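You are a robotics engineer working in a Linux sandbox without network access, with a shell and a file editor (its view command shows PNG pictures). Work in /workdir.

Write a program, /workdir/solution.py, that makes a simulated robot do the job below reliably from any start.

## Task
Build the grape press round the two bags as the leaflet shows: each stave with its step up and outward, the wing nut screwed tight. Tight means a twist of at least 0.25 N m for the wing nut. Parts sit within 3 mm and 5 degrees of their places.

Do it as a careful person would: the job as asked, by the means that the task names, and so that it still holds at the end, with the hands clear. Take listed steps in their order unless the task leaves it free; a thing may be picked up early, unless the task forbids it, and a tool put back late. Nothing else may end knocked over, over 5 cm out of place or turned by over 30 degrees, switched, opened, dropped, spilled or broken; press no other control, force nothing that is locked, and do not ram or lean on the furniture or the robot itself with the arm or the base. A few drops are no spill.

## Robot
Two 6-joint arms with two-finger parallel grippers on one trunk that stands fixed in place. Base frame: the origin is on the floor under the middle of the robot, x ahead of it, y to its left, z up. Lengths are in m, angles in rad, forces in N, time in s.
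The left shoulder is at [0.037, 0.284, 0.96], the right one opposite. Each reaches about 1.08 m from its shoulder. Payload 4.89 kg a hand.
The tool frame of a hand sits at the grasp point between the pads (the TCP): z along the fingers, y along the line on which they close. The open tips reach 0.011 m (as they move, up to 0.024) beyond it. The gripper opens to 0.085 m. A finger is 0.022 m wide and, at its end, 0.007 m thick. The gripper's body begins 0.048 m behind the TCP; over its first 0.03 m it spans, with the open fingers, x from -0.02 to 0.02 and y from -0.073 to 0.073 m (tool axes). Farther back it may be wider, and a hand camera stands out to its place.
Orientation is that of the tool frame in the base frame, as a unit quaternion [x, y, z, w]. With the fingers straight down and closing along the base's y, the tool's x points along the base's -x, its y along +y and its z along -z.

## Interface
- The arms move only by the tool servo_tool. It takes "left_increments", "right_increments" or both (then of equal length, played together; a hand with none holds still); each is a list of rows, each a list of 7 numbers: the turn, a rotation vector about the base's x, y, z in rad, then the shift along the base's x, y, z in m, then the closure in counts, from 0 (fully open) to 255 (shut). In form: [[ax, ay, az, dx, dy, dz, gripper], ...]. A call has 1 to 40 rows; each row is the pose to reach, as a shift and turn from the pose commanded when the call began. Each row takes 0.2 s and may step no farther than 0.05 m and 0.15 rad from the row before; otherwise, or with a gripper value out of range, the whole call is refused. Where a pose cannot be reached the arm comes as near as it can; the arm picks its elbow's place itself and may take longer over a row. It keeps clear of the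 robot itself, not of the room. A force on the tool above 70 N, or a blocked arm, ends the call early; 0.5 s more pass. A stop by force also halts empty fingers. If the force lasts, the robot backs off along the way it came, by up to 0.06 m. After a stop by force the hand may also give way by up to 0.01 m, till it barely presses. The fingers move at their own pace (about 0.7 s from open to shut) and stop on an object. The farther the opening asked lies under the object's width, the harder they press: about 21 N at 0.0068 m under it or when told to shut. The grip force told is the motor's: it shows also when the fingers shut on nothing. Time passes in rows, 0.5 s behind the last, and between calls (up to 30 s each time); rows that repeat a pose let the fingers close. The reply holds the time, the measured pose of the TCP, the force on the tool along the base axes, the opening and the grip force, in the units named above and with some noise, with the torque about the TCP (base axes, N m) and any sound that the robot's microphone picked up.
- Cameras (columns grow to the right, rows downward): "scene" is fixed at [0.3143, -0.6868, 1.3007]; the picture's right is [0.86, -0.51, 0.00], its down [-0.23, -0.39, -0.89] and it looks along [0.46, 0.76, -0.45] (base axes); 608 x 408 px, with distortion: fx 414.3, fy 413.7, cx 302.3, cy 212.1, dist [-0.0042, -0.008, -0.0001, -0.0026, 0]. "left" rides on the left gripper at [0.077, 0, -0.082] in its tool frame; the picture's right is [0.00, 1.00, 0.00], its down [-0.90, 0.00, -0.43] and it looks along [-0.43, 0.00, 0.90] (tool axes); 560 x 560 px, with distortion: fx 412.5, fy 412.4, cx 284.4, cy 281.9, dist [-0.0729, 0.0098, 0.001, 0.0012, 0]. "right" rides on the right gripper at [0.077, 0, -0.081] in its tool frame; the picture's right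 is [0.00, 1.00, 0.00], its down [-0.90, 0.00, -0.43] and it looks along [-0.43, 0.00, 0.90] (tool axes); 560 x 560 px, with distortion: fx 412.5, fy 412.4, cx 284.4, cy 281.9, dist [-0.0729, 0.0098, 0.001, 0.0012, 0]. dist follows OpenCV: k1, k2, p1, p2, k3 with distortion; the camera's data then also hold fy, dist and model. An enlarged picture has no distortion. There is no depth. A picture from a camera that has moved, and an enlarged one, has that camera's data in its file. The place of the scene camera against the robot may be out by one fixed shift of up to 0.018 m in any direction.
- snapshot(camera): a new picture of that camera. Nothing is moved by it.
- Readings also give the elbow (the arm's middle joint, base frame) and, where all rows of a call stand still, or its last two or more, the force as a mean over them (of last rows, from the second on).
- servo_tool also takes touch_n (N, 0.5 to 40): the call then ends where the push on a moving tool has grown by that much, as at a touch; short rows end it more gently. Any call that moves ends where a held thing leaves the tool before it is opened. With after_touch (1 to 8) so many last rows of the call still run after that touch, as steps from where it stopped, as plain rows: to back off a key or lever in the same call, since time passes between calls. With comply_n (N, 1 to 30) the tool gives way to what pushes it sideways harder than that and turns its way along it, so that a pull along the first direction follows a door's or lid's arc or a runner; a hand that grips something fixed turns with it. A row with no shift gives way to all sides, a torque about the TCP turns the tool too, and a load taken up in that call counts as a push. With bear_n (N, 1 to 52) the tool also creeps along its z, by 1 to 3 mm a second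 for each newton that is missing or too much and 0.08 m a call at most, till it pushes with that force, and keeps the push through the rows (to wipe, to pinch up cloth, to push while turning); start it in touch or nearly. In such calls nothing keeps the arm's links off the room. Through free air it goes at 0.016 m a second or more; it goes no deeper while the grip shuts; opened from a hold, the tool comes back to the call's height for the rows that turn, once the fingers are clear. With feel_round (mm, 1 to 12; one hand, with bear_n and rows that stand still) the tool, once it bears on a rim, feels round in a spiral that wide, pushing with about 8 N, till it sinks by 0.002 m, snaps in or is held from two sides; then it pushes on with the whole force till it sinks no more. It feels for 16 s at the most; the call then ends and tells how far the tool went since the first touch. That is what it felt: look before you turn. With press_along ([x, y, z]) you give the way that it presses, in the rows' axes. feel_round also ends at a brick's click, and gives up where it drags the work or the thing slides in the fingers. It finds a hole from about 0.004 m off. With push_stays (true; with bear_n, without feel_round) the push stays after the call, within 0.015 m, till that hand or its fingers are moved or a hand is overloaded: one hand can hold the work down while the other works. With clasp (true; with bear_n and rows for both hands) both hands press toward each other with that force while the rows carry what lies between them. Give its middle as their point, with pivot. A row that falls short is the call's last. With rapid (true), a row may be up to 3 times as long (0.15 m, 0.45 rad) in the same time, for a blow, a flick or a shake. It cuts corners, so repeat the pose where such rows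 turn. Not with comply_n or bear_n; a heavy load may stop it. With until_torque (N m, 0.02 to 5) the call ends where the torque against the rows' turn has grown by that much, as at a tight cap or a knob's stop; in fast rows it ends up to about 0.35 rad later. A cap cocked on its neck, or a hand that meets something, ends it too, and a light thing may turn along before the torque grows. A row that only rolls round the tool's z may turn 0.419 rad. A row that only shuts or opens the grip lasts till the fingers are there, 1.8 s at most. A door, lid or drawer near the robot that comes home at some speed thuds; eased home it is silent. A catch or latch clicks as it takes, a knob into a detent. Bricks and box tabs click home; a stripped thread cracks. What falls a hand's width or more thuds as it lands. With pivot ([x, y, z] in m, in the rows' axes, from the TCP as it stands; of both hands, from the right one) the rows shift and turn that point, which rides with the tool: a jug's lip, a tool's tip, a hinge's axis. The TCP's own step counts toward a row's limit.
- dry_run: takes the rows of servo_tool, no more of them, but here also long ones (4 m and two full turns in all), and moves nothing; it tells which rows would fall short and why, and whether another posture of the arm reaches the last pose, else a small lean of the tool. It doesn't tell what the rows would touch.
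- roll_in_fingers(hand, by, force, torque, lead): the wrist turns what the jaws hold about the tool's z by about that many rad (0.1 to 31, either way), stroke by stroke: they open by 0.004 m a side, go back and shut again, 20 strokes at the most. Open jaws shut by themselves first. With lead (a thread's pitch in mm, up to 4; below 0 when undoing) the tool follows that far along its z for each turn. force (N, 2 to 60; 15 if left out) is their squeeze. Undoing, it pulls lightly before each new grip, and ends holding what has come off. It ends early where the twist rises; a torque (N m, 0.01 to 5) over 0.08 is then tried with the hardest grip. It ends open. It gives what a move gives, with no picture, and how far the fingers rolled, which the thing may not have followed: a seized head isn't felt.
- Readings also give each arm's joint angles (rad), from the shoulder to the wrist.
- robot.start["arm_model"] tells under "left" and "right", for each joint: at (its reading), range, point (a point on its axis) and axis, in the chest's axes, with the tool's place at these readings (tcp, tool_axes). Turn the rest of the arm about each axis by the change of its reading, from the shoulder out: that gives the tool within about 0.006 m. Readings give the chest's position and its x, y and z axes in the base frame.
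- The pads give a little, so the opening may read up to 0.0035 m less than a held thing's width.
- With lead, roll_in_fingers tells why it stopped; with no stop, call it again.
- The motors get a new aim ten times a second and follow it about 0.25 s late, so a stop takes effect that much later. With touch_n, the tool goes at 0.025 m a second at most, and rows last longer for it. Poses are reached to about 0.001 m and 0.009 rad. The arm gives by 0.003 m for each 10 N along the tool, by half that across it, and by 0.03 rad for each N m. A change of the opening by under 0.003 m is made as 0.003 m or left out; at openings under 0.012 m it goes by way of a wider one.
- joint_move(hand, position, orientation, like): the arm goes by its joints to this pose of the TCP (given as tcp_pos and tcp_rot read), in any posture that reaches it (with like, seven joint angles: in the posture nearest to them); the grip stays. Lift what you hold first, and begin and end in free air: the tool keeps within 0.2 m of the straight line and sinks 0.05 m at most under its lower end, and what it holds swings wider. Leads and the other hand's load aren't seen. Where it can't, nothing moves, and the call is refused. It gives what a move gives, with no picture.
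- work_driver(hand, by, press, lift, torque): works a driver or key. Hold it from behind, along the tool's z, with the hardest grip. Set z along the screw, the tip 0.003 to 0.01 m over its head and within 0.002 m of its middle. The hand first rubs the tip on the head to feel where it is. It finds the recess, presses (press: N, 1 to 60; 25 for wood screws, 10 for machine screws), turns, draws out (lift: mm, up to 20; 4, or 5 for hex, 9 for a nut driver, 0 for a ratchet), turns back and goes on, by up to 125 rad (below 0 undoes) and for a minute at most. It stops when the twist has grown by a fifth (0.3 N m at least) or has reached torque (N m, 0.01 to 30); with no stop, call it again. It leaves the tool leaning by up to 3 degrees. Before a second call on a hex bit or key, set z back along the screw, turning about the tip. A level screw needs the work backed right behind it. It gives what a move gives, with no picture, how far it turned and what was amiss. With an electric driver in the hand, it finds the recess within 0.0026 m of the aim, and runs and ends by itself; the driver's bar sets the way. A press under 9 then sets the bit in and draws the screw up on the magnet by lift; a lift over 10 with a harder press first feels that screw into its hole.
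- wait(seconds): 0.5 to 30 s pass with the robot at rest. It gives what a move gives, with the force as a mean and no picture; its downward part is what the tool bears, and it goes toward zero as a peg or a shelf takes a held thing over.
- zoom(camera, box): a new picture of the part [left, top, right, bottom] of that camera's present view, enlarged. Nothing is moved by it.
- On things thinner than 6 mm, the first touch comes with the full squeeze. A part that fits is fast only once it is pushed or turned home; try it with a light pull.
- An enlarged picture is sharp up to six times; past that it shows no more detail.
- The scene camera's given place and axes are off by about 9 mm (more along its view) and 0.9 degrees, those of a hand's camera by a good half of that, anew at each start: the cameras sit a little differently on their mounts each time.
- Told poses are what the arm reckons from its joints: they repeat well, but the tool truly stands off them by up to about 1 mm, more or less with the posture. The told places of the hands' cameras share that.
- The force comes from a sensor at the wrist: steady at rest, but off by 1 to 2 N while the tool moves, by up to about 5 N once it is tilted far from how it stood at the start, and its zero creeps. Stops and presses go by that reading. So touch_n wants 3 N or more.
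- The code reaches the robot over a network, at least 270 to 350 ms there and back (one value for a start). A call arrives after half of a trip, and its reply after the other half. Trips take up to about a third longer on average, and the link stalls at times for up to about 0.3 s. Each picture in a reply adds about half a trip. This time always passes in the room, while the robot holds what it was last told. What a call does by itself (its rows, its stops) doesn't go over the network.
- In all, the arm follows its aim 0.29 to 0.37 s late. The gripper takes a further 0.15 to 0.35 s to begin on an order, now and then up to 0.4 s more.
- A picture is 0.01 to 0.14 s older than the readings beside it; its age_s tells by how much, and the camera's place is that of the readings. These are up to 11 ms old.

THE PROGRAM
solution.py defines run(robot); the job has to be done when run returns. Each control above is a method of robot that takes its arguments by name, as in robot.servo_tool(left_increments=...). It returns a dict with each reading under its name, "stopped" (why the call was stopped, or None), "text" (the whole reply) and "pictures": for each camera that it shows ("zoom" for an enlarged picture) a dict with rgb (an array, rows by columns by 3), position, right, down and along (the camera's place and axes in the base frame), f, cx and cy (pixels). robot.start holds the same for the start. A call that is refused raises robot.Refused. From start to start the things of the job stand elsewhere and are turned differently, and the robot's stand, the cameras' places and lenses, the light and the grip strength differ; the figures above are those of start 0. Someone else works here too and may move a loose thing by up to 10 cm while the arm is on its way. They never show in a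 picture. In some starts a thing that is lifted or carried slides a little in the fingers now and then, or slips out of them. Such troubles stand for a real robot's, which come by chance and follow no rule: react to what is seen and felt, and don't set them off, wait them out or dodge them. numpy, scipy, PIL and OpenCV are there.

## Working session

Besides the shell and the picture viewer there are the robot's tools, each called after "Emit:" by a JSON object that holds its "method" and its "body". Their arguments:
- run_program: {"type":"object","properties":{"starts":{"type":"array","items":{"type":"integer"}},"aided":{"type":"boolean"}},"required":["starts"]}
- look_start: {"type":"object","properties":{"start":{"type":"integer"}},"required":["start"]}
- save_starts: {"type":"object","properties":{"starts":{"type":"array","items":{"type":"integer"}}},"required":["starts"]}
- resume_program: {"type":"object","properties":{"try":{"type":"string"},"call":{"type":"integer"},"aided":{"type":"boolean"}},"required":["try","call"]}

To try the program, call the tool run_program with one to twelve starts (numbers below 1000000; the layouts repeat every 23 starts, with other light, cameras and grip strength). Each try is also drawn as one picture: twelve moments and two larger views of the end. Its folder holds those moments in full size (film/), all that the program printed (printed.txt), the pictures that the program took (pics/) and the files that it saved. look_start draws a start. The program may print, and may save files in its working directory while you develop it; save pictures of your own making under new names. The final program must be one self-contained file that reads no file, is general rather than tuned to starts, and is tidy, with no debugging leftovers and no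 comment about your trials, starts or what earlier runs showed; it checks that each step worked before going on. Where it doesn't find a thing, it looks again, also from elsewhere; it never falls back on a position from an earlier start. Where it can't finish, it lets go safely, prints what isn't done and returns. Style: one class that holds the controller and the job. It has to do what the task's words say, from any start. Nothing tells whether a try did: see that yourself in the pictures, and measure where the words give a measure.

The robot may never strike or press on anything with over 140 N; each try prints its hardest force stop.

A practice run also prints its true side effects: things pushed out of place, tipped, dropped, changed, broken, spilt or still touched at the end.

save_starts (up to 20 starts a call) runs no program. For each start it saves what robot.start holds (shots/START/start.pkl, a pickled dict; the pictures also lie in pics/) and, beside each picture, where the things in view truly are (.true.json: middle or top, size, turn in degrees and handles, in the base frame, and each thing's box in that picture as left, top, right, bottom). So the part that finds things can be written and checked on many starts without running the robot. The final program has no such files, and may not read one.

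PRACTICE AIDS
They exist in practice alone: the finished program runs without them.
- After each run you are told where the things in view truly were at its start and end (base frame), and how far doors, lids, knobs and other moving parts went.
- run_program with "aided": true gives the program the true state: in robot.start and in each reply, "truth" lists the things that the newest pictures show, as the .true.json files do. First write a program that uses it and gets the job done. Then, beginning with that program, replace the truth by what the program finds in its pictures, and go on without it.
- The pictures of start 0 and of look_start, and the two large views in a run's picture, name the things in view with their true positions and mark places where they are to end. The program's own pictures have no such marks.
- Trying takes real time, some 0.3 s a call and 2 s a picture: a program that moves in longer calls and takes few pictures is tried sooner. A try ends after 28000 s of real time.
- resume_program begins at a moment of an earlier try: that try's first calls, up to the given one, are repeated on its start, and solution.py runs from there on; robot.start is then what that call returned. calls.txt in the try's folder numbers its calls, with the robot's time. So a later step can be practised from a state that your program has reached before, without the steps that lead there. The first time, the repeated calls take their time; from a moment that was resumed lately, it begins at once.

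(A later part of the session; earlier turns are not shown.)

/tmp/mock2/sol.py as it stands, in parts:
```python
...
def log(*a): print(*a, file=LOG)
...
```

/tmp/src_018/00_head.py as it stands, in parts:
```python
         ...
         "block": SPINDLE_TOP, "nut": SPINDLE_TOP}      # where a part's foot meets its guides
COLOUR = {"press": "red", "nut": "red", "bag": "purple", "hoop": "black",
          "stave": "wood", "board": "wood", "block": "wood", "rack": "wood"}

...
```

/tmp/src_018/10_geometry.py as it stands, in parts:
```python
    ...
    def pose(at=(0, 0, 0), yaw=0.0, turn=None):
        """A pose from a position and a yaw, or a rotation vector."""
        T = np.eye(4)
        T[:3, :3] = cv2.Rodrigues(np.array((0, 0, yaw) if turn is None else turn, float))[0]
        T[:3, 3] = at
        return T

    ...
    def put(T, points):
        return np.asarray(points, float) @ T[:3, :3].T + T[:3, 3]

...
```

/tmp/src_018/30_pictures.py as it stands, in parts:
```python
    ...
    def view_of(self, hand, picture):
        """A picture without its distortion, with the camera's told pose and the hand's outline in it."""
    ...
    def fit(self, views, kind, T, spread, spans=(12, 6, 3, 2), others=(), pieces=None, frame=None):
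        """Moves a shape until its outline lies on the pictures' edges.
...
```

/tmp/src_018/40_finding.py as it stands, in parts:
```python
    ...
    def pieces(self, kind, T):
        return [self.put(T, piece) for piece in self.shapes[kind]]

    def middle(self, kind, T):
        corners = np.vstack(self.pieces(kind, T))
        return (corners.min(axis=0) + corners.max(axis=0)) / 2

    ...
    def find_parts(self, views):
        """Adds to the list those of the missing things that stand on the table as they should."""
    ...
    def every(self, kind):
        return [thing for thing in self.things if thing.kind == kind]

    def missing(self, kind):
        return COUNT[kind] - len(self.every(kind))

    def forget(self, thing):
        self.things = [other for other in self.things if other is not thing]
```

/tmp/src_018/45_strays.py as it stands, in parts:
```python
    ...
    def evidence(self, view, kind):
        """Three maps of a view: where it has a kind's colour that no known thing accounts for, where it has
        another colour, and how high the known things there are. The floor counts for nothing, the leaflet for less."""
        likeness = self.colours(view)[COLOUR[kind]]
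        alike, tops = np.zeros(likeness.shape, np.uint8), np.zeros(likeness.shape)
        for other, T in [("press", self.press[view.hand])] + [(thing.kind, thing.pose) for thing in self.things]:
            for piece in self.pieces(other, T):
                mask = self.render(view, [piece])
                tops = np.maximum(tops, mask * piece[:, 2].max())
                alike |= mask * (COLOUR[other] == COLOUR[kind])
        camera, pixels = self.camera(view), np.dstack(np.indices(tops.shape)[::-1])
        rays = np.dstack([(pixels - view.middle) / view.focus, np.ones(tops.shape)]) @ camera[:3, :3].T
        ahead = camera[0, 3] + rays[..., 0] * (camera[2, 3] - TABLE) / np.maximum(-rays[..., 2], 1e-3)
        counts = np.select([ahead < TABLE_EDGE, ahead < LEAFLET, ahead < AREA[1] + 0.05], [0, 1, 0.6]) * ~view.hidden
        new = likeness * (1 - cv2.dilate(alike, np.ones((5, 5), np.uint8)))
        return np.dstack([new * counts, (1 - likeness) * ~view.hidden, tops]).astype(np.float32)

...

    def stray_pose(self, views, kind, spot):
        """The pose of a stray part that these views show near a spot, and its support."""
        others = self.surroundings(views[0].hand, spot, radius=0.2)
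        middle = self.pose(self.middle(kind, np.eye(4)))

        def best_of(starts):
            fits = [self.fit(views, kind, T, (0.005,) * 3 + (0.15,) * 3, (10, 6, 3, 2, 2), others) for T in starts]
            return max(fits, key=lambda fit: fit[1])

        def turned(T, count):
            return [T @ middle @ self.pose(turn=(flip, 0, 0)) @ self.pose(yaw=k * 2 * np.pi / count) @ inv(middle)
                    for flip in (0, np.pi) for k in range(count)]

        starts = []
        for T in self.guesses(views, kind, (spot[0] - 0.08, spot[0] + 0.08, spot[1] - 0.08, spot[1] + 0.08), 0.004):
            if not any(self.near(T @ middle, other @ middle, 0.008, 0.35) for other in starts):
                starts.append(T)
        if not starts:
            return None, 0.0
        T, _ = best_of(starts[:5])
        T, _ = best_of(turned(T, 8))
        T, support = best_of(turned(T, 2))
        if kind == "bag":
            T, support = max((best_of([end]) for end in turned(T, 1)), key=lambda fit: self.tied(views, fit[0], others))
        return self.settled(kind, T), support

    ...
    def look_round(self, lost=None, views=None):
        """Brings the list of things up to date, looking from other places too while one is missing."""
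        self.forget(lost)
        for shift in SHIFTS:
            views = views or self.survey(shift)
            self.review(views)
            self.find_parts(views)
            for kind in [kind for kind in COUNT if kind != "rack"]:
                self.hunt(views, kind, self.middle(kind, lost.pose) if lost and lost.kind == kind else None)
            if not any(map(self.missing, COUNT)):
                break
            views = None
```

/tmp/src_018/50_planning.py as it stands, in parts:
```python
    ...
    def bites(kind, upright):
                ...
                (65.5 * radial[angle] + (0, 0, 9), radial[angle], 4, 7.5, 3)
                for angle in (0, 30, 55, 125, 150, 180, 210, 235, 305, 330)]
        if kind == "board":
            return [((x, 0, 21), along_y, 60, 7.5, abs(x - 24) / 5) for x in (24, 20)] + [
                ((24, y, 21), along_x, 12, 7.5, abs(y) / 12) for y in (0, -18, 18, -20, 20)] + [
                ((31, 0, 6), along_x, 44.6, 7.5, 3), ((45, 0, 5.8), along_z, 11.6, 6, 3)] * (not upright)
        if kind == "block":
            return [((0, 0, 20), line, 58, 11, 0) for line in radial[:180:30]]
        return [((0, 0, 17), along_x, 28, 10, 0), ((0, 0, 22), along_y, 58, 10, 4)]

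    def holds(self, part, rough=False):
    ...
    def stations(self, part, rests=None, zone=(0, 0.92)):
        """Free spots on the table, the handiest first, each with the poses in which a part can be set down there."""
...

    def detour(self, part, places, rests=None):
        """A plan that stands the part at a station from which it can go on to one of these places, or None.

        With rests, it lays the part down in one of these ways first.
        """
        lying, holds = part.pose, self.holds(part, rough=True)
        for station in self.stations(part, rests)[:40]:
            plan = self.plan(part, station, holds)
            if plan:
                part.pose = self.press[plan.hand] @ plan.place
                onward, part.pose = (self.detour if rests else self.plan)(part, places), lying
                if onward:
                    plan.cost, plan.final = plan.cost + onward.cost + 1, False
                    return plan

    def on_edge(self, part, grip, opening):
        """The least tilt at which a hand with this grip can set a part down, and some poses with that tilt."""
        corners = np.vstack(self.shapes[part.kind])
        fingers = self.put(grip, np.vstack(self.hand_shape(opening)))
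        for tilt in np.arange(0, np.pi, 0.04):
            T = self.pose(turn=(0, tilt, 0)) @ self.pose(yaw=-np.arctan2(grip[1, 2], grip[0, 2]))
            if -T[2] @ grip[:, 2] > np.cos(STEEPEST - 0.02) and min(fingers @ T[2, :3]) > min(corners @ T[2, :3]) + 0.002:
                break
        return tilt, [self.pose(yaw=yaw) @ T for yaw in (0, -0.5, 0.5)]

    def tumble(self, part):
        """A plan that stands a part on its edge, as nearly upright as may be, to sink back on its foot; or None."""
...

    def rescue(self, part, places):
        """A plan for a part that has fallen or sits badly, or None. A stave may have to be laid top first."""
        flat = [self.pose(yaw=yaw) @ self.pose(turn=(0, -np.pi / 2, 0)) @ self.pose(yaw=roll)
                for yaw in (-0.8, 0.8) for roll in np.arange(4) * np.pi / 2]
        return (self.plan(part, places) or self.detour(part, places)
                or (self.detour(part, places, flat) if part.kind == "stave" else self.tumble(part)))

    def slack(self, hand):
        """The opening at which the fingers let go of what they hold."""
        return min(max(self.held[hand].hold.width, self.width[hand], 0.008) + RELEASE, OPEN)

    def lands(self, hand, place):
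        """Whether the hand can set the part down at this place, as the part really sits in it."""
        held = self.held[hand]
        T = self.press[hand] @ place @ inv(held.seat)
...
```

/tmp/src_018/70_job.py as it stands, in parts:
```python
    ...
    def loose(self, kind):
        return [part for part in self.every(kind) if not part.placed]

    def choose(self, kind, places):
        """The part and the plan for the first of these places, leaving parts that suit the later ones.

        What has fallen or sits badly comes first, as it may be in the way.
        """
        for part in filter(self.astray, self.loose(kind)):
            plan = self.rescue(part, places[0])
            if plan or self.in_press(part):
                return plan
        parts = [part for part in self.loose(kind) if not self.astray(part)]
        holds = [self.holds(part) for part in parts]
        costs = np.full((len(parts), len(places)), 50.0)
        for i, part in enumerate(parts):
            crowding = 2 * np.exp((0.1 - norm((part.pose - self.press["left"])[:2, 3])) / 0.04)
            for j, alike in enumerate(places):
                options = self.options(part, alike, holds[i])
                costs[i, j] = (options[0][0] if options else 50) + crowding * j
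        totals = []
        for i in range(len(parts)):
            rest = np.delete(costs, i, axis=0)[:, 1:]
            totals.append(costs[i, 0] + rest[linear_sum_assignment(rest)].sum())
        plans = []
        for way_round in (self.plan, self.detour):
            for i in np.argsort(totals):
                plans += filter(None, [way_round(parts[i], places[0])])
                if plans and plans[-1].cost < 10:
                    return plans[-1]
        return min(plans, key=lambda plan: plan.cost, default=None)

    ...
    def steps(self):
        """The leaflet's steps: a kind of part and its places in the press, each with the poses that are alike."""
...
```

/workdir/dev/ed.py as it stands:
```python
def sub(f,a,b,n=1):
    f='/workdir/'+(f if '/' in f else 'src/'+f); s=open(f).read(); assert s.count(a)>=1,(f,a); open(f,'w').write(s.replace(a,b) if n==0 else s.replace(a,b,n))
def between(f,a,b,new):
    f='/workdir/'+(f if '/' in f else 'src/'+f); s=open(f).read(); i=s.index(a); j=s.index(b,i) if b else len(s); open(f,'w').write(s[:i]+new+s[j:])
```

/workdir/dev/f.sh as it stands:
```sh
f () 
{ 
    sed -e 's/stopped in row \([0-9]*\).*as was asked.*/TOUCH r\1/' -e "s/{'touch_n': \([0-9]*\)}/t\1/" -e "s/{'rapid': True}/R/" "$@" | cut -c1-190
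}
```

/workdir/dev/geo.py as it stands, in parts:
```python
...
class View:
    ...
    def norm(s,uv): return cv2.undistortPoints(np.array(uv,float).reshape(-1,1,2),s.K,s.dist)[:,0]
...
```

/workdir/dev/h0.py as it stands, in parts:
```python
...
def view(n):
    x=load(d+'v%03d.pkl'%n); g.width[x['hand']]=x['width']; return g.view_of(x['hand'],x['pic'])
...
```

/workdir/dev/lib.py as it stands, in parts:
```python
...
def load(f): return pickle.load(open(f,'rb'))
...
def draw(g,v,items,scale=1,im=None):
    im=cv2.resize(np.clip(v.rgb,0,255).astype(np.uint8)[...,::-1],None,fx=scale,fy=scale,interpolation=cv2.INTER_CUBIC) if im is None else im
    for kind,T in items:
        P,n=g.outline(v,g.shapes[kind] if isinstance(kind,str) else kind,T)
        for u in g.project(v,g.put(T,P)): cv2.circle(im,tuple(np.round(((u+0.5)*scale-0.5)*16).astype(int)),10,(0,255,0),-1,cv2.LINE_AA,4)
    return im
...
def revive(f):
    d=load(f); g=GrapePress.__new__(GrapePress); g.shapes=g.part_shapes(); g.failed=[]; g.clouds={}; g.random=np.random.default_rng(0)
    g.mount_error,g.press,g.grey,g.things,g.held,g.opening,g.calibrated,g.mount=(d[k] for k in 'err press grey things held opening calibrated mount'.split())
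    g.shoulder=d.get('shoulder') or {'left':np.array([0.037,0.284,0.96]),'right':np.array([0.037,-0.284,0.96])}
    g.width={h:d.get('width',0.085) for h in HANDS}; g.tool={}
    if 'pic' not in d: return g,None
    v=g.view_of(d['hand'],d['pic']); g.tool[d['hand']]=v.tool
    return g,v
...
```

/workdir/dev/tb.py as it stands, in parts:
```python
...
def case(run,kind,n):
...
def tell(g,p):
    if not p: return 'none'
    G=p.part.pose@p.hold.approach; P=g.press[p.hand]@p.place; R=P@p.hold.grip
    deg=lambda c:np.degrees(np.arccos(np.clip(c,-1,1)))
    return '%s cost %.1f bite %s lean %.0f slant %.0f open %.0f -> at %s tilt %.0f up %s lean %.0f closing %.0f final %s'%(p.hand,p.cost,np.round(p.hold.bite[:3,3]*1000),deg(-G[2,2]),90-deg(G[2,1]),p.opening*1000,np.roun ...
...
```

```bash
cd /workdir; cat dev/mo.py dev/show.py; grep -h "NOTE stray\|FOUND" runs/018_start50/log.txt | cut -c1-200 | head -30
```

```text
# mo.py RUN_START:n ... : views from different runs side by side
from lib import *
ims=[]
for a in sys.argv[1:]:
    r,n=a.split(':'); g,v=revive('/workdir/runs/%s/v%03d.pkl'%(r.replace('_','_start'),int(n)))
    im=draw(g,v,[]); cv2.putText(im,a,(5,20),0,0.7,(255,255,255),2); ims.append(im)
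while len(ims)%2 and len(ims)>3: ims.append(ims[0]*0)
k=len(ims) if len(ims)<=3 else len(ims)//2
cv2.imwrite('/workdir/dev/v.png',np.vstack([np.hstack(ims[i:i+k]) for i in range(0,len(ims),k)]))
# show.py RUN_START n [n...] : the program's views side by side, with what it believes outlined
from lib import *
d='/workdir/runs/'+sys.argv[1].replace('_','_start'); ims=[]
for n in sys.argv[2:]:
    plain=n.endswith('p'); n=int(n.rstrip('p')); g,v=revive(d+'/v%03d.pkl'%n); held=g.held[v.hand]
    items=[(t.kind,t.pose) for t in g.things if not (held and t is held.part) and norm(t.pose[:2,3]-v.tool[:2,3])<0.3]
    if held: items.append((held.part.kind,v.tool@held.seat))
    im=draw(g,v,[] if plain else items); cv2.putText(im,str(n),(5,20),0,0.7,(255,255,255),2); ims.append(im)
while len(ims)%2 and len(ims)>3: ims.append(ims[0]*0)
k=len(ims) if len(ims)<=3 else len(ims)//2
cv2.imwrite('/workdir/dev/v.png',np.vstack([np.hstack(ims[i:i+k]) for i in range(0,len(ims),k)]))
FOUND #22 {'rack': 2, 'board': 2, 'block': 1, 'bag': 2, 'hoop': 1, 'nut': 1, 'stave': 12} kept 0000000
FOUND #38 {'rack': 2, 'board': 2, 'block': 1, 'bag': 1, 'hoop': 1, 'nut': 1, 'stave': 12} kept 22111112
NOTE stray bag [41, 43, 45, 47, 49] 0.96 [ 808. -208.   21.] [-100.   -6.   -0.]
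NOTE stray bag [52, 54, 56, 58, 60] 0.97 [ 808. -208.   21.] [-100.   -6.   -0.]
FOUND #78 {'rack': 2, 'board': 2, 'block': 1, 'bag': 1, 'hoop': 1, 'nut': 1, 'stave': 12} kept 22111112
NOTE stray bag [81, 83, 85, 87, 89] 0.98 [ 757. -392.   21.] [-100.    6.   -0.]
FOUND #107 {'rack': 2, 'board': 2, 'block': 1, 'bag': 2, 'hoop': 1, 'nut': 1, 'stave': 12} kept 22111112
FOUND #135 {'rack': 2, 'board': 2, 'block': 1, 'bag': 2, 'hoop': 1, 'nut': 1, 'stave': 10} kept 22111110
NOTE stray stave [138, 140, 142, 144, 146] 0.34 [1054.  151.   43.] [-26. -26. -93.]
FOUND #153 {'rack': 2, 'board': 2, 'block': 1, 'bag': 2, 'hoop': 1, 'nut': 1, 'stave': 10} kept 22121110
NOTE stray stave [156, 158, 160, 162, 164] 0.60 [ 730. -259.   59.] [ 12. -10.  99.]
NOTE stray stave [167, 169, 171, 173, 175] 0.71 [826.  79.  54.] [ 22. -53.  82.]
NOTE stray stave [178, 180, 182, 184, 186] 0.00
FOUND #193 {'rack': 2, 'board': 2, 'block': 1, 'bag': 2, 'hoop': 1, 'nut': 1, 'stave': 10} kept 22121110
NOTE stray stave [196, 198, 200, 202, 204] 0.90 [ 735. -252.   59.] [ -0.   0. 100.]
NOTE stray stave [207, 209, 211, 213, 215] 0.93 [ 735. -253.   59.] [ -0.   0. 100.]
NOTE stray stave [218, 220, 222, 224, 226] 0.96 [ 730. -217.   59.] [  0.   0. 100.]
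NOTE stray stave [229, 231, 233, 235, 237] 0.95 [ 730. -217.   59.] [ -0.   0. 100.]
FOUND #266 {'rack': 2, 'board': 2, 'block': 1, 'bag': 2, 'hoop': 1, 'nut': 1, 'stave': 11} kept 22121111
NOTE stray stave [269, 271, 273, 275, 277] 0.94 [757. -48.   5.] [-100.    0.    0.]
NOTE stray stave [280, 282, 284, 286, 288] 0.94 [757. -48.   5.] [-100.   -0.    0.]
FOUND #301 {'rack': 2, 'board': 2, 'block': 1, 'bag': 2, 'hoop': 1, 'nut': 1, 'stave': 11} kept 22121111
NOTE stray stave [304, 306, 308, 310, 312] 0.93 [700. -32.   5.] [-100.   -0.    0.]
NOTE stray stave [315, 317, 319, 321, 323] 0.93 [699. -32.   5.] [-100.   -0.    0.]
FOUND #362 {'rack': 2, 'board': 2, 'block': 1, 'bag': 2, 'hoop': 1, 'nut': 1, 'stave': 12} kept 21121112
FOUND #390 {'rack': 2, 'board': 2, 'block': 1, 'bag': 2, 'hoop': 1, 'nut': 1, 'stave': 12} kept 22121012
FOUND #400 {'rack': 2, 'board': 2, 'block': 1, 'bag': 2, 'hoop': 1, 'nut': 1, 'stave': 12} kept 22121012
FOUND #410 {'rack': 2, 'board': 2, 'block': 1, 'bag': 2, 'hoop': 1, 'nut': 1, 'stave': 12} kept 22121012
FOUND #420 {'rack': 2, 'board': 2, 'block': 1, 'bag': 2, 'hoop': 1, 'nut': 1, 'stave': 12} kept 22121012
FOUND #430 {'rack': 2, 'board': 2, 'block': 1, 'bag': 2, 'hoop': 1, 'nut': 1, 'stave': 12} kept 22121012
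```

```bash
cd /workdir/dev; export OMP_NUM_THREADS=1; rm -f v.png; python3 show.py 018_50 393 350 355 171; python3 - <<'E'
import cv2
a=cv2.imread('/workdir/dev/v.png'); cv2.imwrite('/workdir/dev/v.png',a)
E
```

```text
(no output)
```

View /workdir/dev/v.png

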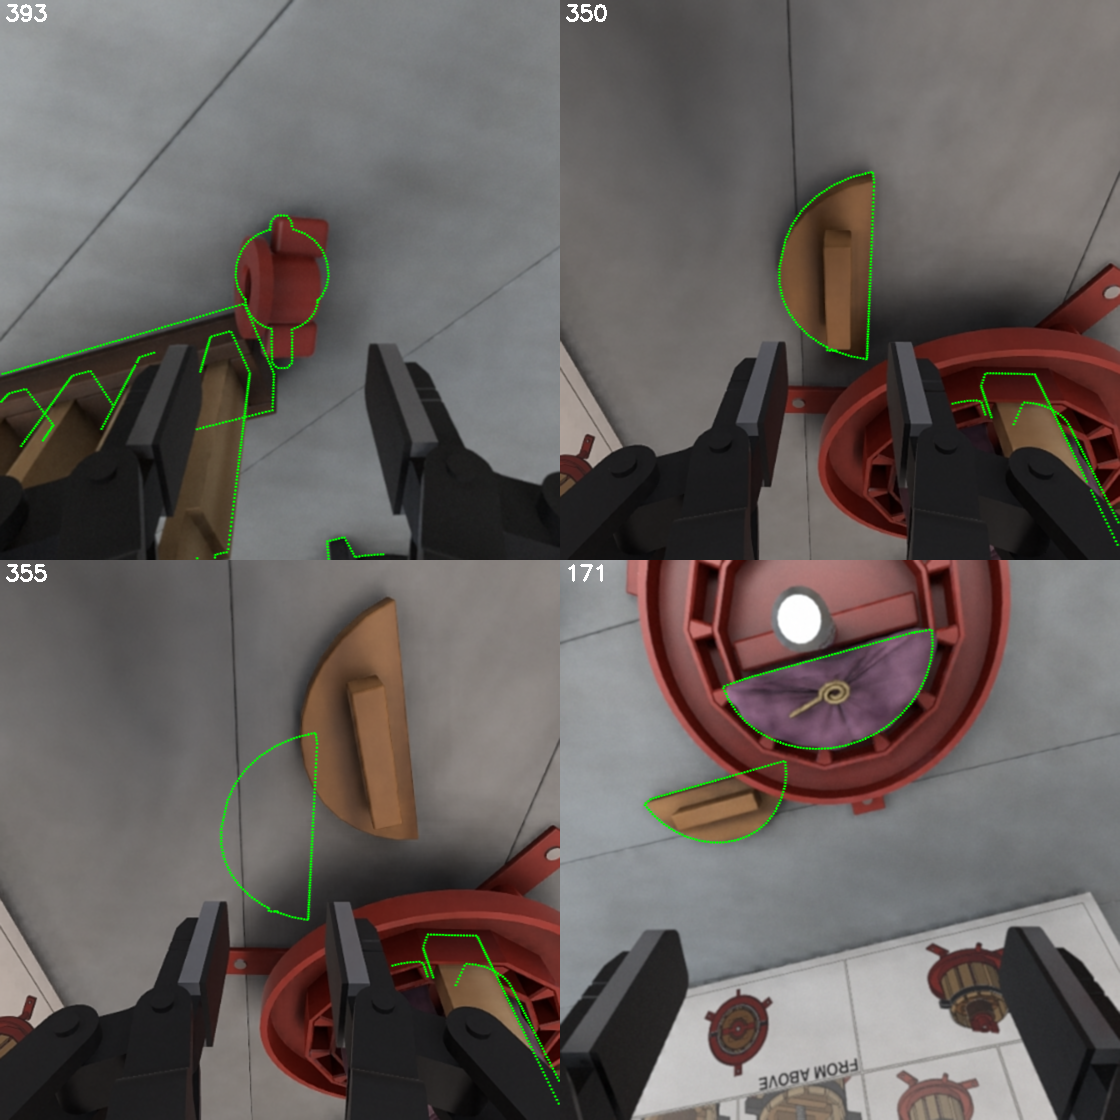

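```bash
cd /workdir; . dev/f.sh; awk '/NOTE drag #240/,/FOUND/' runs/018_start52/log.txt | f | head -12; awk '/NOTE drag #262/,/took/' runs/018_start52/log.txt | f | grep -v " R z3" | head -22; echo; awk '/TAKE #119/,/took/' runs/018_start46/log.txt | f;  awk '/NOTE drag #142/,/FOUND/' runs/018_start46/log.txt | f | head -6; echo; awk '/TAKE #263/,/took/' runs/018_start47/log.txt | f; cat dev/tb.py dev/rs2.py
```

```text
NOTE drag #240 nut [ 779. -344.   20.] [-60.   0.]
  #241 545.6s r R z236.7 miss [ 0.9  0.4 -0. ] [-0.2  0.1 -0.2] F [-0.4 -0.2  1. ] T [ 2. -7.  1.] w0.0 
  #242 553.9s r t4 z64.3 miss [-0.5  0.2  4.7] [-0.2  0.1 -0.2] F [-0.3  0.   1.9] T [ -2. -10.   1.] w0.0 TOUCH r36
  #243 559.0s r {'bear_n': 10} z25.9 miss [  7.1  -4.  -38.4] [ 0.3 -0.2  0.5] F [ 3.  -0.3  6.9] T [ -1. -11.  -1.] w0.0 
  #244 561.4s r  z68.2 miss [-1.4 -0.3 -2.7] [-0.   0.2 -0. ] F [-0.6 -0.1  0.6] T [ -1. -10.   0.] w0.0 
  #245 564.5s r R z359.9 miss [-0.1  0.2 -0.1] [ 0.1  0.  -0.3] F [-0.3  1.2  0.3] T [-18.  -4.  -1.] w85.1 
  #246 566.6s l R z389.7 miss [ 0.   0.6 -0.3] [0.1 0.1 0. ] F [ 0.  -0.4  0.4] T [ 4.  1. -1.] w85.1 
  #246 566.6s r R z389.0 miss [ 0.4  0.5 -1. ] [ 0.1 -0.   0.2] F [-0.1  0.2  0.5] T [-5. -3. -1.] w85.1 
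  #249 570.0s l R z390.0 miss [-0.2 -0.9  0. ] [-0.2  0.   0. ] F [-0.8 -0.6  1.1] T [ 10. -10.  -1.] w85.1 
  #249 570.0s r R z390.0 miss [-0.3 -0.4  0. ] [ 0.  -0.   0.2] F [-0.3  0.7  0.4] T [-11.  -7.   0.] w85.1 
FOUND #251 {'rack': 2, 'board': 2, 'block': 1, 'bag': 2, 'hoop': 1, 'nut': 0, 'stave': 12} kept 22121012
NOTE drag #262 nut [ 779. -344.   20.] [-60.   0.]
  #263 598.2s r R z242.3 miss [ 1.2 -0.8  0.5] [0.2 0.2 0.1] F [0.4 0.7 0.2] T [-13.   4.  -1.] w0.0 
  #265 607.5s r t4 z63.8 miss [0.2 0.2 4.5] [-0.2 -0.1  0. ] F [0.5 0.  0.8] T [-12.   7.   0.] w0.0 TOUCH r1
  #266 612.7s r {'bear_n': 10} z25.1 miss [  3.3   9.6 -38.7] [ 0.1 -1.1  0.1] F [ 7.4  1.3 11. ] T [-15. -16.   2.] w0.0 
  #267 615.0s r  z64.3 miss [-3.6  0.3 -5.8] [-0.1  1.  -0.1] F [0.6 1.  0.2] T [-17.   7.  -2.] w0.0 
FOUND #274 {'rack': 2, 'board': 2, 'block': 1, 'bag': 2, 'hoop': 1, 'nut': 1, 'stave': 12} kept 22121012
TAKE #274 nut [ 780. -344.] right cost 3.8 bite [-0.  0. 17.] lean 10 slant 0 to d[  0.   0. 170.] r[  0.   0. 120.]
  #276 631.5s r R z92.9 miss [ 0.4 -0.2  0.1] [-0.2  0.2  0.2] F [-0.5  0.   1.6] T [-4. -5.  0.] w39.5 
  took False moved d[ 0.2  0.6 -0. ] r[0.  0.  2.9] support 0.36

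TAKE #119 bag [994.  54.] right cost 78.2 bite [19. -0. 34.] lean 49 slant -20 to d[ -20.1 -580.7   35. ] r[23.2 42.2  0.4]
  #120 313.3s l R z360.2 miss [-0.4 -1.2  0.2] [ 0.1  0.  -0.2] F [-0.3 -0.5  0.6] T [ 4. -7.  0.] w84.7 
  #121 318.3s r R z115.8 miss [ 0.1  0.1 -0.1] [-0.1 -0.2  0.2] F [-0.4 -1.9  1.6] T [14.  4. 25.] w85.3 
  #123 323.1s r t6 z101.0 miss [ 7.7  3.5 59.7] [ 0.3 -0.3 -0.1] F [-0.7 -2.5  0.7] T [21. -9. 29.] w85.3 stopped in row 13 (right hand): the arm was blocked (forearm on something outside); 
  #124 325.5s r  z146.0 miss [ 0.2  0.  -0.1] [-0.1 -0.   0.1] F [-0.8 -2.7  1. ] T [22. -6. 32.] w85.3 
  took False moved d[-0.3  1.  -1. ] r[ 0.3  0.1 -0. ] support 0.88
NOTE drag #142 bag [999.  87.  27.] [-30. -52.]
  #143 374.8s l R z239.7 miss [-0.8 -0.8 -0.2] [0.2 0.3 0.2] F [ 0.8 -2.  -0.2] T [25.  8.  6.] w0.0 
  #145 384.7s l t4 z54.4 miss [-0.2  0.5  4.3] [ 0.1 -0.1 -0.3] F [ 0.9 -2.2 -0.1] T [28.  5.  5.] w0.0 TOUCH r2
  #146 390.0s l {'bear_n': 10} z26.1 miss [ 10.6  -2.6 -28.3] [ 0.3 -0.5  0.1] F [ 1.9  5.  10.2] T [29.  0.  0.] w0.0 
  #147 392.4s l  z64.1 miss [-2.5 -1.9 -7. ] [-0.3  0.3 -0.1] F [ 1.  -1.4 -0.1] T [18. 13.  2.] w0.0 
  #148 397.1s l R z360.3 miss [-0.4 -0.5  0.3] [0.1 0.3 0.1] F [-0.1 -1.   0.1] T [12. -3.  0.] w85.3 

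TAKE #263 bag [ 781. -517.] right cost 7.0 bite [ 29. -24.  48.] lean 7 slant 0 to d[-0.6  0.  34. ] r[  0.   0. 180.]
  #264 615.2s l R z360.6 miss [0.1 0.3 0.6] [-0.1  0.  -0.1] F [-0.6 -0.2 -0.7] T [ 3. -9.  1.] w85.1 
  #265 619.0s r R z108.9 miss [-0.3 -0.1  0.1] [-0.2  0.  -0.3] F [-0.7 -0.5 -0.9] T [ 9. -9. -1.] w59.2 
  took False moved d[ 1.1 -0.2  0. ] r[0.  0.  0.3] support 0.01
from lib import *
import re,time
def case(run,kind,n):
    d='/workdir/runs/'+run.replace('_','_start')
    l=[l for l in open(d+'/log.txt') if l.startswith('NOTE stray %s [%d,'%(kind,n))][0]
    m=re.match(r'NOTE stray \w+ \[(.*?)\] ([\d.]+) \[(.*?)\] \[(.*?)\]',l)
    vs=[int(x) for x in m[1].split(',')]; mid=np.array([float(x) for x in m[3].split()])/1000+(0,0,0.74)
    num=lambda f:int(re.search(r'[sv](\d+)\.pkl',f)[1])
    later=[f for f in sorted(glob.glob(d+'/[sv][0-9]*.pkl'),key=num) if num(f)>=vs[-1] and not f.endswith('v%03d.pkl'%vs[-1])]
    g,_=revive(later[0]); part=min(g.every(kind),key=lambda t:norm(g.middle(kind,t.pose)-mid))
    return g,part
def tell(g,p):
    if not p: return 'none'
    G=p.part.pose@p.hold.approach; P=g.press[p.hand]@p.place; R=P@p.hold.grip
    deg=lambda c:np.degrees(np.arccos(np.clip(c,-1,1)))
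    return '%s cost %.1f bite %s lean %.0f slant %.0f open %.0f -> at %s tilt %.0f up %s lean %.0f closing %.0f final %s'%(p.hand,p.cost,np.round(p.hold.bite[:3,3]*1000),deg(-G[2,2]),90-deg(G[2,1]),p.opening*1000,np.round(R[:3,3]*1000-(0,0,740)),deg(P[2,2]),np.round(P[2,:3]*100),deg(-R[2,2]),90-deg(R[2,1]),p.final)
CASES=[('015_24','bag',41),('015_25','bag',63),('015_31','bag',52),('015_32','bag',53),('015_33','bag',41),('015_35','bag',41),('015_37','bag',41),('015_40','bag',41),('015_38','bag',40),('015_29','nut',569),('015_33','nut',844),('015_35','board',1030),('015_23','stave',135),('015_37','stave',332),('015_27','stave',146),('015_40','stave',162),('016_0','bag',100),('016_14','stave',239),('016_5','board',203),('016_14','nut',491)]
if __name__=='__main__':
  for run,kind,n in CASES:
    if len(sys.argv)>1 and kind not in sys.argv[1:]: continue
    g,part=case(run,kind,n); t=time.time()
    places=[p for k,ps in g.steps() if k==kind for p in ps][0]
    p=g.rescue(part,places)
    print(run,kind,np.round(g.middle(kind,part.pose)*1000-(0,0,740)),np.round(part.pose[2,:3]*100),'z to %.0f'%np.degrees(np.arctan2(part.pose[1,2],part.pose[0,2])),'%.0fs'%(time.time()-t),'\n   ',tell(g,p))
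    if not p:
        t=time.time(); w=g.way_free(part); print('    drag',w and (w[0],np.round(w[1][:3,3]*1000-(0,0,740)),np.round(w[1][:3,2],2),np.round(w[2]*1000)),'%.0fs'%(time.time()-t))
from lib import *
import re,time,collections
def case(d,n):
    l=[l for l in open(d+'/log.txt') if l.startswith('NOTE stray stave [%d'%n)][0]
    m=re.match(r'NOTE stray stave \[(.*?)\] ([\d.]+) \[(.*?)\] \[(.*?)\]',l)
    vs=[int(x) for x in m[1].split(',')]; mid=np.array([float(x) for x in m[3].split()])/1000+(0,0,0.74)
    later=[f for f in sorted(glob.glob(d+'/[sv][0-9]*.pkl'),key=lambda f:int(f[-7:-4])) if int(f[-7:-4])>=vs[-1] and not f.endswith('v%03d.pkl'%vs[-1])]
    g,_=revive(later[0]); part=min(g.every('stave'),key=lambda t:norm(g.middle('stave',t.pose)-mid))
    g.things=[t for t in g.things if not (t.placed and t.kind!='bag')]
    return g,part
if __name__=='__main__':
  for s,n in ((2,277),(4,263),(7,242)):
    g,part=case(f'/workdir/runs/014_start{s}',n)
    print(s,np.round(part.pose[:3,:3],2).tolist(),[np.round(g.put(part.pose,(0,0,z))*1000-(0,0,740)) for z in (0,0.108)])
    holds=g.holds(part,True); near=g.walls(g.surroundings("left",part.pose[:3,3],radius=0.28)); beside=g.walls(g.surroundings("left",g.middle(part.kind,part.pose),part,0.08))
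    ok=collections.Counter(); free=collections.Counter()
    for h in holds:
        c=g.taking(part,h,near,beside)[0]; key=(round(h.bite[2,3]*1000),round(h.width*1000))
        free[key]+=c<np.inf; ok[key]+= c<np.inf and any(np.isfinite(g.strain(hand,part.pose@h.approach)) for hand in HANDS)
    print(len(holds),dict(free),dict(ok))
```

```bash
cd /workdir/dev; export OMP_NUM_THREADS=1; rm -f v.png; python3 mo.py 018_52:236 018_52:238 018_46:44 018_46:122 018_46:254 018_47:266
```

```text
(no output)
```

View /workdir/dev/v.png

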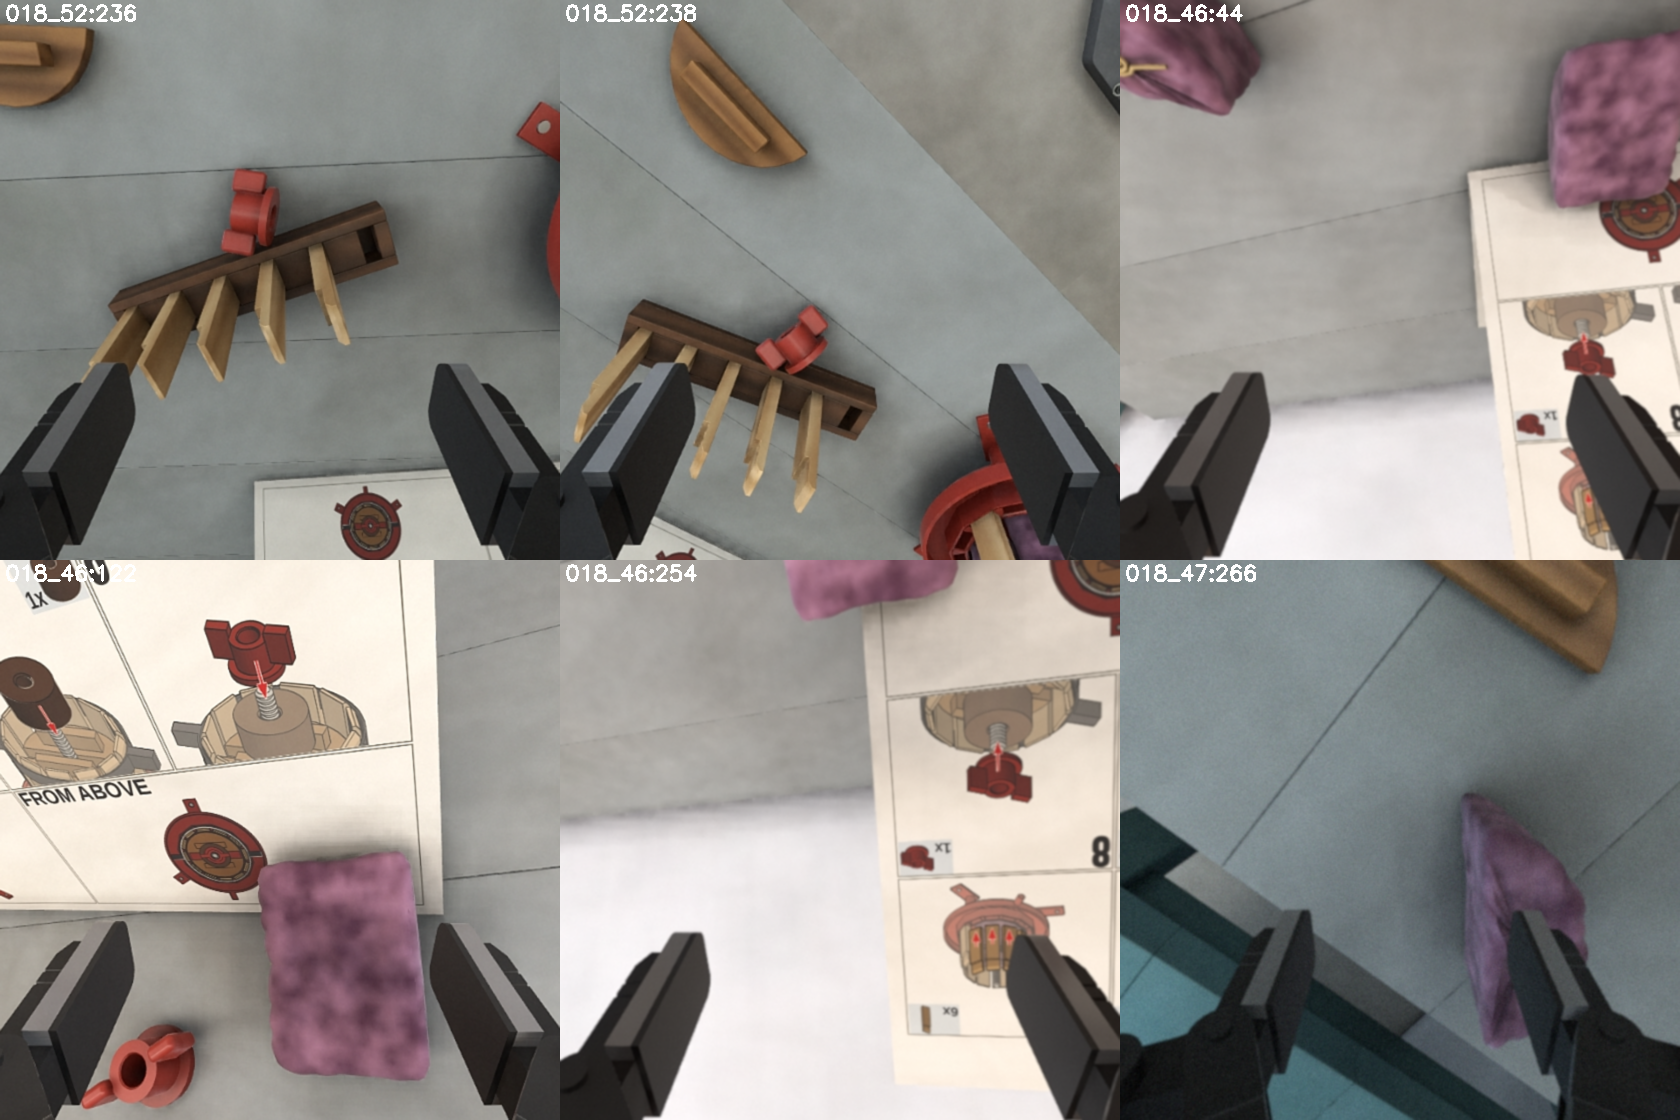

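```bash
cd /workdir/dev; export OMP_NUM_THREADS=1; cat > gh.py <<'E'
# gh.py RUN_START kind first_view x y : repeats a close search offline
from lib import *
import re
def again(run,kind,n):
    d='/workdir/runs/'+run.replace('_','_start')
    l=[l for l in open(d+'/log.txt') if l.startswith('NOTE stray %s [%d,'%(kind,n))][0]
    m=re.match(r'NOTE stray \w+ \[(.*?)\] ([\d.]+) \[(.*?)\] \[(.*?)\]',l)
    ns=[int(x) for x in m[1].split(',')]; mid=np.array([float(x) for x in m[3].split()])/1000+(0,0,0.74)
    g,_=revive(d+'/v%03d.pkl'%ns[-1]); vs=[g.view_of(x['hand'],x['pic']) for x in (load(d+'/v%03d.pkl'%k) for k in ns)]
    T,s=g.stray_pose(vs,kind,mid)
    return g,vs,T,s,l
if __name__=='__main__':
    for a in sys.argv[1:]:
        run,kind,n=a.split(':'); g,vs,T,s,l=again(run,kind,int(n))
        print(a,'was',l.split(']',1)[1].strip(),'now %.2f'%s,*(() if T is None else (np.round(g.middle(kind,T)*1000-(0,0,740)),np.round(T[2,:3]*100))),flush=True)
        if T is not None and len(sys.argv)==2:
            cv2.imwrite('v.png',np.hstack([draw(g,v,[(kind,T)]) for v in vs[1:4]]))
E
rm -f v.png; python3 gh.py 018_50:stave:167; python3 gh.py 018_53:stave:408 018_53:stave:576 018_53:stave:624 018_60:stave:264
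```

```text
018_50:stave:167 was 0.71 [826.  79.  54.] [ 22. -53.  82.] now 0.89 [829. 112.  49.] [13. 42. 90.]
018_53:stave:408 was 0.85 [776.  26.  57.] [-22.  59.  78.] now 0.89 [782.  27.  58.] [-32.  57.  76.]
018_53:stave:576 was 0.75 [767.  30.  54.] [ 2. 52. 86.] now 0.91 [788.  46.  52.] [ 40. -28.  87.]
018_53:stave:624 was 0.65 [771.  80.  59.] [ 32. -66.  67.] now 0.93 [753.  35.  53.] [-24. -42.  87.]
018_60:stave:264 was 0.86 [779. 127.  57.] [-22.  59.  77.] now 0.79 [778. 137.  51.] [ 32.  38. -87.]
```

```bash
cd /workdir/dev; export OMP_NUM_THREADS=1; cat > /tmp/e1.py <<'E'
from ed import *
f='45_strays.py'
sub(f,'''        for other, T in [("press", self.press[view.hand])] + [(thing.kind, thing.pose) for thing in self.things]:
''','''        known = [(thing.kind, thing.pose) for thing in self.things] + [("tie", bag.pose) for bag in self.every("bag")]
        for other, T in [("press", self.press[view.hand])] + known:
''')
sub(f,'''    def stray_pose(self, views, kind, spot):
''','''    def buried(self, kind, T):
        """Whether a part in this pose would lie largely within other parts."""
        skin = self.put(T, self.skin(kind, 200)[0])
        solids = [ConvexHull(piece).equations for thing in self.things if thing.kind != "rack"
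                  for piece in self.pieces(thing.kind, thing.pose)]
        depths = [(skin @ planes[:, :3].T + planes[:, 3]).max(axis=1) for planes in solids]
        return bool(depths) and np.mean(np.min(depths, axis=0) < -0.003) > 0.15

    def stray_pose(self, views, kind, spot):
''')
sub(f,'''            return max(fits, key=lambda fit: fit[1])

        def turned''','''            return max(((T, 0.0 if self.buried(kind, T) else support) for T, support in fits), key=lambda fit: fit[1])

        def turned''')
sub(f,'''        """Brings the list of things up to date, looking from other places too while one is missing."""
        self.forget(lost)
''','''        """Brings the list of things up to date, looking from other places too while one is missing.

        A part that was lost, and that seems to stand just as before, is looked at from close by.
        """
        self.forget(lost)
''')
sub(f,'''            self.find_parts(views)
            for kind in [kind''','''            self.find_parts(views)
            for part in self.loose(lost.kind) if lost else ():
                if norm(self.middle(part.kind, part.pose) - self.middle(lost.kind, lost.pose)) < 0.008:
                    self.forget(part)
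            for kind in [kind''')
sub('00_head.py','''COLOUR = {"press": "red", "nut": "red", "bag": "purple", "hoop": "black",
          "stave": "wood", "board": "wood", "block": "wood", "rack": "wood"}''','''COLOUR = {"press": "red", "nut": "red", "bag": "purple", "hoop": "black",
          "stave": "wood", "board": "wood", "block": "wood", "rack": "wood", "tie": "wood"}''')
f='50_planning.py'
sub(f,'''        return [((0, 0, 17), along_x, 28, 10, 0), ((0, 0, 22), along_y, 58, 10, 4)]
''','''        return [((0, 0, 17), along_x, 28, 10, 0), ((0, 0, 22), along_y, 58, 10, 4)] + [
            ((0, y, 16.5), along_z, 33, 10, 4) for y in (-17, 17)]
''')
between(f,'    def detour(self','    def on_edge','''    def detour(self, part, onward, rests=None):
        """A plan that sets the part down, upright or in one of these ways, at a station where onward() has a plan for it."""
        lying, holds, tested = part.pose, self.holds(part, rough=True), 0
        for station in self.stations(part, rests)[:40]:
            plan = self.plan(part, station, holds)
            if plan:
                part.pose = self.press[plan.hand] @ plan.place
                then, part.pose = onward(), lying
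                if then:
                    plan.cost, plan.final = plan.cost + then.cost + 1, False
                    return plan

    def by_station(self, part, places):
        """A plan that stands the part at a station, to go on from there to one of these places; or None."""
        return self.detour(part, lambda: self.plan(part, places))

''')
sub(f,'lying, holds, tested = part.pose, self.holds(part, rough=True), 0','lying, holds = part.pose, self.holds(part, rough=True)')
between(f,'    def rescue(self','    def slack','''    def rescue(self, part, places):
        """A plan for a part that has fallen or sits badly, or None.

        A stave may first have to be laid with its top toward the robot, another part to be moved to free space.
        """
        plan = self.plan(part, places) or self.by_station(part, places)
        if part.kind == "stave":
            flat = [self.pose(yaw=yaw) @ self.pose(turn=(0, -np.pi / 2, 0)) @ self.pose(yaw=roll)
                    for yaw in (-0.8, 0.8) for roll in np.arange(4) * np.pi / 2]
            return plan or self.detour(part, lambda: self.by_station(part, places), flat)
        as_it_lies = [self.pose(yaw=yaw) @ part.pose for yaw in np.arange(8) * np.pi / 4]
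        return plan or self.tumble(part) or self.detour(part, lambda: self.tumble(part), as_it_lies)

''')
sub('70_job.py','for way_round in (self.plan, self.detour):','for way_round in (self.plan, self.by_station):')
E
PYTHONPATH=. python3 /tmp/e1.py; cat ed.py; grep -n "detour" ../src/*.py *.py | cut -c1-150
python3 gh.py 018_50:stave:167 018_53:stave:408 018_53:stave:576 018_53:stave:624 018_60:stave:264 018_50:stave:196 018_50:stave:269 018_47:stave:292 018_52:nut:232
```

```text
def sub(f,a,b,n=1):
    f='/workdir/'+(f if '/' in f else 'src/'+f); s=open(f).read(); assert s.count(a)>=1,(f,a); open(f,'w').write(s.replace(a,b) if n==0 else s.replace(a,b,n))
def between(f,a,b,new):
    f='/workdir/'+(f if '/' in f else 'src/'+f); s=open(f).read(); i=s.index(a); j=s.index(b,i) if b else len(s); open(f,'w').write(s[:i]+new+s[j:])
../src/50_planning.py:148:    def detour(self, part, onward, rests=None):
../src/50_planning.py:162:        return self.detour(part, lambda: self.plan(part, places))
../src/50_planning.py:200:            return plan or self.detour(part, lambda: self.by_station(part, places), flat)
../src/50_planning.py:202:        return plan or self.tumble(part) or self.detour(part, lambda: self.tumble(part), as_it_lies)
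018_50:stave:167 was 0.71 [826.  79.  54.] [ 22. -53.  82.] now 0.00
018_53:stave:408 was 0.85 [776.  26.  57.] [-22.  59.  78.] now 0.00
018_53:stave:576 was 0.75 [767.  30.  54.] [ 2. 52. 86.] now 0.00
018_53:stave:624 was 0.65 [771.  80.  59.] [ 32. -66.  67.] now 0.00 [776.  92.  38.] [ 10. -84. -53.]
018_60:stave:264 was 0.86 [779. 127.  57.] [-22.  59.  77.] now 0.00
018_50:stave:196 was 0.90 [ 735. -252.   59.] [ -0.   0. 100.] now 0.90 [ 735. -252.   59.] [ -0.   0. 100.]
018_50:stave:269 was 0.94 [757. -48.   5.] [-100.    0.    0.] now 0.95 [757. -48.   5.] [-100.    0.    0.]
018_47:stave:292 was 0.94 [792. -79.  44.] [-95.  -7. -31.] now 0.94 [792. -79.  44.] [-95.  -7. -31.]
018_52:nut:232 was 0.91 [ 779. -344.   20.] [-91.  32. -27.] now 0.91 [ 779. -344.   20.] [-91.  32. -27.]
```

```bash
cd /workdir/dev; export OMP_NUM_THREADS=1; cat > tb2.py <<'E'
from tb import *
for a in sys.argv[1:]:
    run,kind,n=a.split(':'); g,part=case(run,kind,int(n)); t=time.time()
    places=[p for k,ps in g.steps() if k==kind for p in ps][0]
    print(a,np.round(g.middle(kind,part.pose)*1000-(0,0,740)),np.round(part.pose[2,:3]*100))
    for k in range(3):
        t=time.time(); p=g.rescue(part,places); print('   %.0fs'%(time.time()-t),tell(g,p),p and p.tipped,flush=True)
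        if not p or p.final or p.tipped: break
        part.pose=g.press[p.hand]@p.place
E
(timeout 500 python3 tb2.py 018_46:bag:40 018_46:bag:134 018_46:bag:227 018_46:board:315 > /tmp/t1.txt 2>&1 &) ; timeout 500 python3 tb2.py 018_52:nut:232 018_58:nut:361 018_58:nut:385 018_58:board:300 018_60:bag:121; sleep 45; cat /tmp/t1.txt
```

```text
018_46:bag:40 [ 888. -105.   33.] [ -0.  -0. 100.]
   1s right cost 10.6 bite [30.  0. 40.] lean 7 slant -0 open 61 -> at [880. -12.  52.] tilt 0 up [  0.   0. 100.] lean 7 closing 0 final False False
   0s left cost 7.6 bite [29. 24. 40.] lean 10 slant 0 open 59 -> at [819. 177.  86.] tilt 0 up [  0.   0. 100.] lean 10 closing 0 final True False
018_46:bag:134 [820. 151.  67.] [ -0.   0. 100.]
   1s left cost 6.4 bite [ 29. -24.  40.] lean 10 slant -0 open 59 -> at [819. 124.  86.] tilt 0 up [  0.   0. 100.] lean 10 closing 0 final True False
018_46:bag:227 [820. 151.  67.] [ -0.   0. 100.]
   1s left cost 6.4 bite [ 29. -24.  40.] lean 10 slant -0 open 59 -> at [819. 124.  86.] tilt 0 up [  0.   0. 100.] lean 10 closing 0 final True False
018_46:board:315 [ 721. -349.   14.] [ -0.   0. 100.]
   0s right cost 5.2 bite [ 24. -20.  21.] lean 18 slant 0 open 32 -> at [813. 124. 142.] tilt 0 up [  0.   0. 100.] lean 18 closing 0 final True FalseTraceback (most recent call last):
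  File "/workdir/dev/tb2.py", line 3, in <module>
    run,kind,n=a.split(':'); g,part=case(run,kind,int(n)); t=time.time()
                                    ~~~~^^^^^^^^^^^^^^^^^
  File "/workdir/dev/tb.py", line 10, in case
    g,_=revive(later[0]); part=min(g.every(kind),key=lambda t:norm(g.middle(kind,t.pose)-mid))
                               ~~~^^^^^^^^^^^^^^^^^^^^^^^^^^^^^^^^^^^^^^^^^^^^^^^^^^^^^^^^^^^^
ValueError: min() iterable argument is empty
```

```bash
cd /workdir/dev; export OMP_NUM_THREADS=1; cat > tb2.py <<'E'
from tb import *
from gh import again
for a in sys.argv[1:]:
    run,kind,n=a.split(':'); g,vs,T,s,_=again(run,kind,int(n)); part=Record(kind=kind,pose=T,placed=False); g.things.append(part)
    places=[p for k,ps in g.steps() if k==kind for p in ps][0]
    print(a,np.round(g.middle(kind,part.pose)*1000-(0,0,740)),np.round(part.pose[2,:3]*100))
    for k in range(3):
        t=time.time(); p=g.rescue(part,places); print('   %.0fs'%(time.time()-t),tell(g,p),p and p.tipped,flush=True)
        if not p or p.final or p.tipped: break
        part.pose=g.press[p.hand]@p.place
E
timeout 560 python3 tb2.py 018_46:bag:40 018_46:bag:134 018_46:bag:227 018_46:board:315 > /tmp/t1.txt 2>&1 & timeout 560 python3 tb2.py 018_52:nut:232 018_58:nut:361 018_58:nut:385 018_58:board:300 018_60:bag:121; wait; cat /tmp/t1.txt
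```

```text
018_52:nut:232 [ 779. -344.   20.] [-91.  32. -27.]
   10s right cost 16.9 bite [  0. -17.  16.] lean 24 slant 8 open 53 -> at [ 695. -294.   39.] tilt 41 up [-66.  -4.  75.] lean 56 closing -55 final False True
018_58:nut:361 [842. -50.  20.] [ 50.  -0. -86.]
   3s none None
018_58:nut:385 [844. -60.  20.] [ 91. -32. -27.]
   2s right cost 27.6 bite [-0. 17. 16.] lean 4 slant -2 open 45 -> at [ 793. -295.   39.] tilt 62 up [ 85. -24.  47.] lean 42 closing 42 final False True
018_58:board:300 [ 713. -339.   24.] [-67.  18. -72.]
   2s none None
018_60:bag:121 [652.  82.  24.] [-98. -19.  -0.]
   2s right cost 44.2 bite [19.  0. 34.] lean 39 slant -20 open 85 -> at [ 707. -357.   50.] tilt 18 up [-22. -23.  95.] lean 55 closing 54 final False True
018_46:bag:40 [998. 129.  21.] [-100.   -6.    0.]
   205s none None
018_46:bag:134 [999.  87.  27.] [-95. -32.   0.]
   10s right cost 78.2 bite [18.  0. 34.] lean 49 slant -20 open 85 -> at [ 795. -434.   54.] tilt 48 up [-65.  36.  67.] lean 56 closing -53 final False True
018_46:bag:227 [1016.   43.   34.] [-82. -57.   0.]
   14s left cost 75.1 bite [19. -0. 34.] lean 35 slant 7 open 85 -> at [893. -14.  45.] tilt 90 up [-82. -57.   0.] lean 35 closing 7 final False False
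   2s right cost 29.3 bite [19.  0. 34.] lean 42 slant 14 open 85 -> at [ 799. -429.   56.] tilt 25 up [-10. -41.  90.] lean 54 closing -53 final False True
018_46:board:315 [ 951. -275.   17.] [-56.   0. -83.]
   2s none None
```

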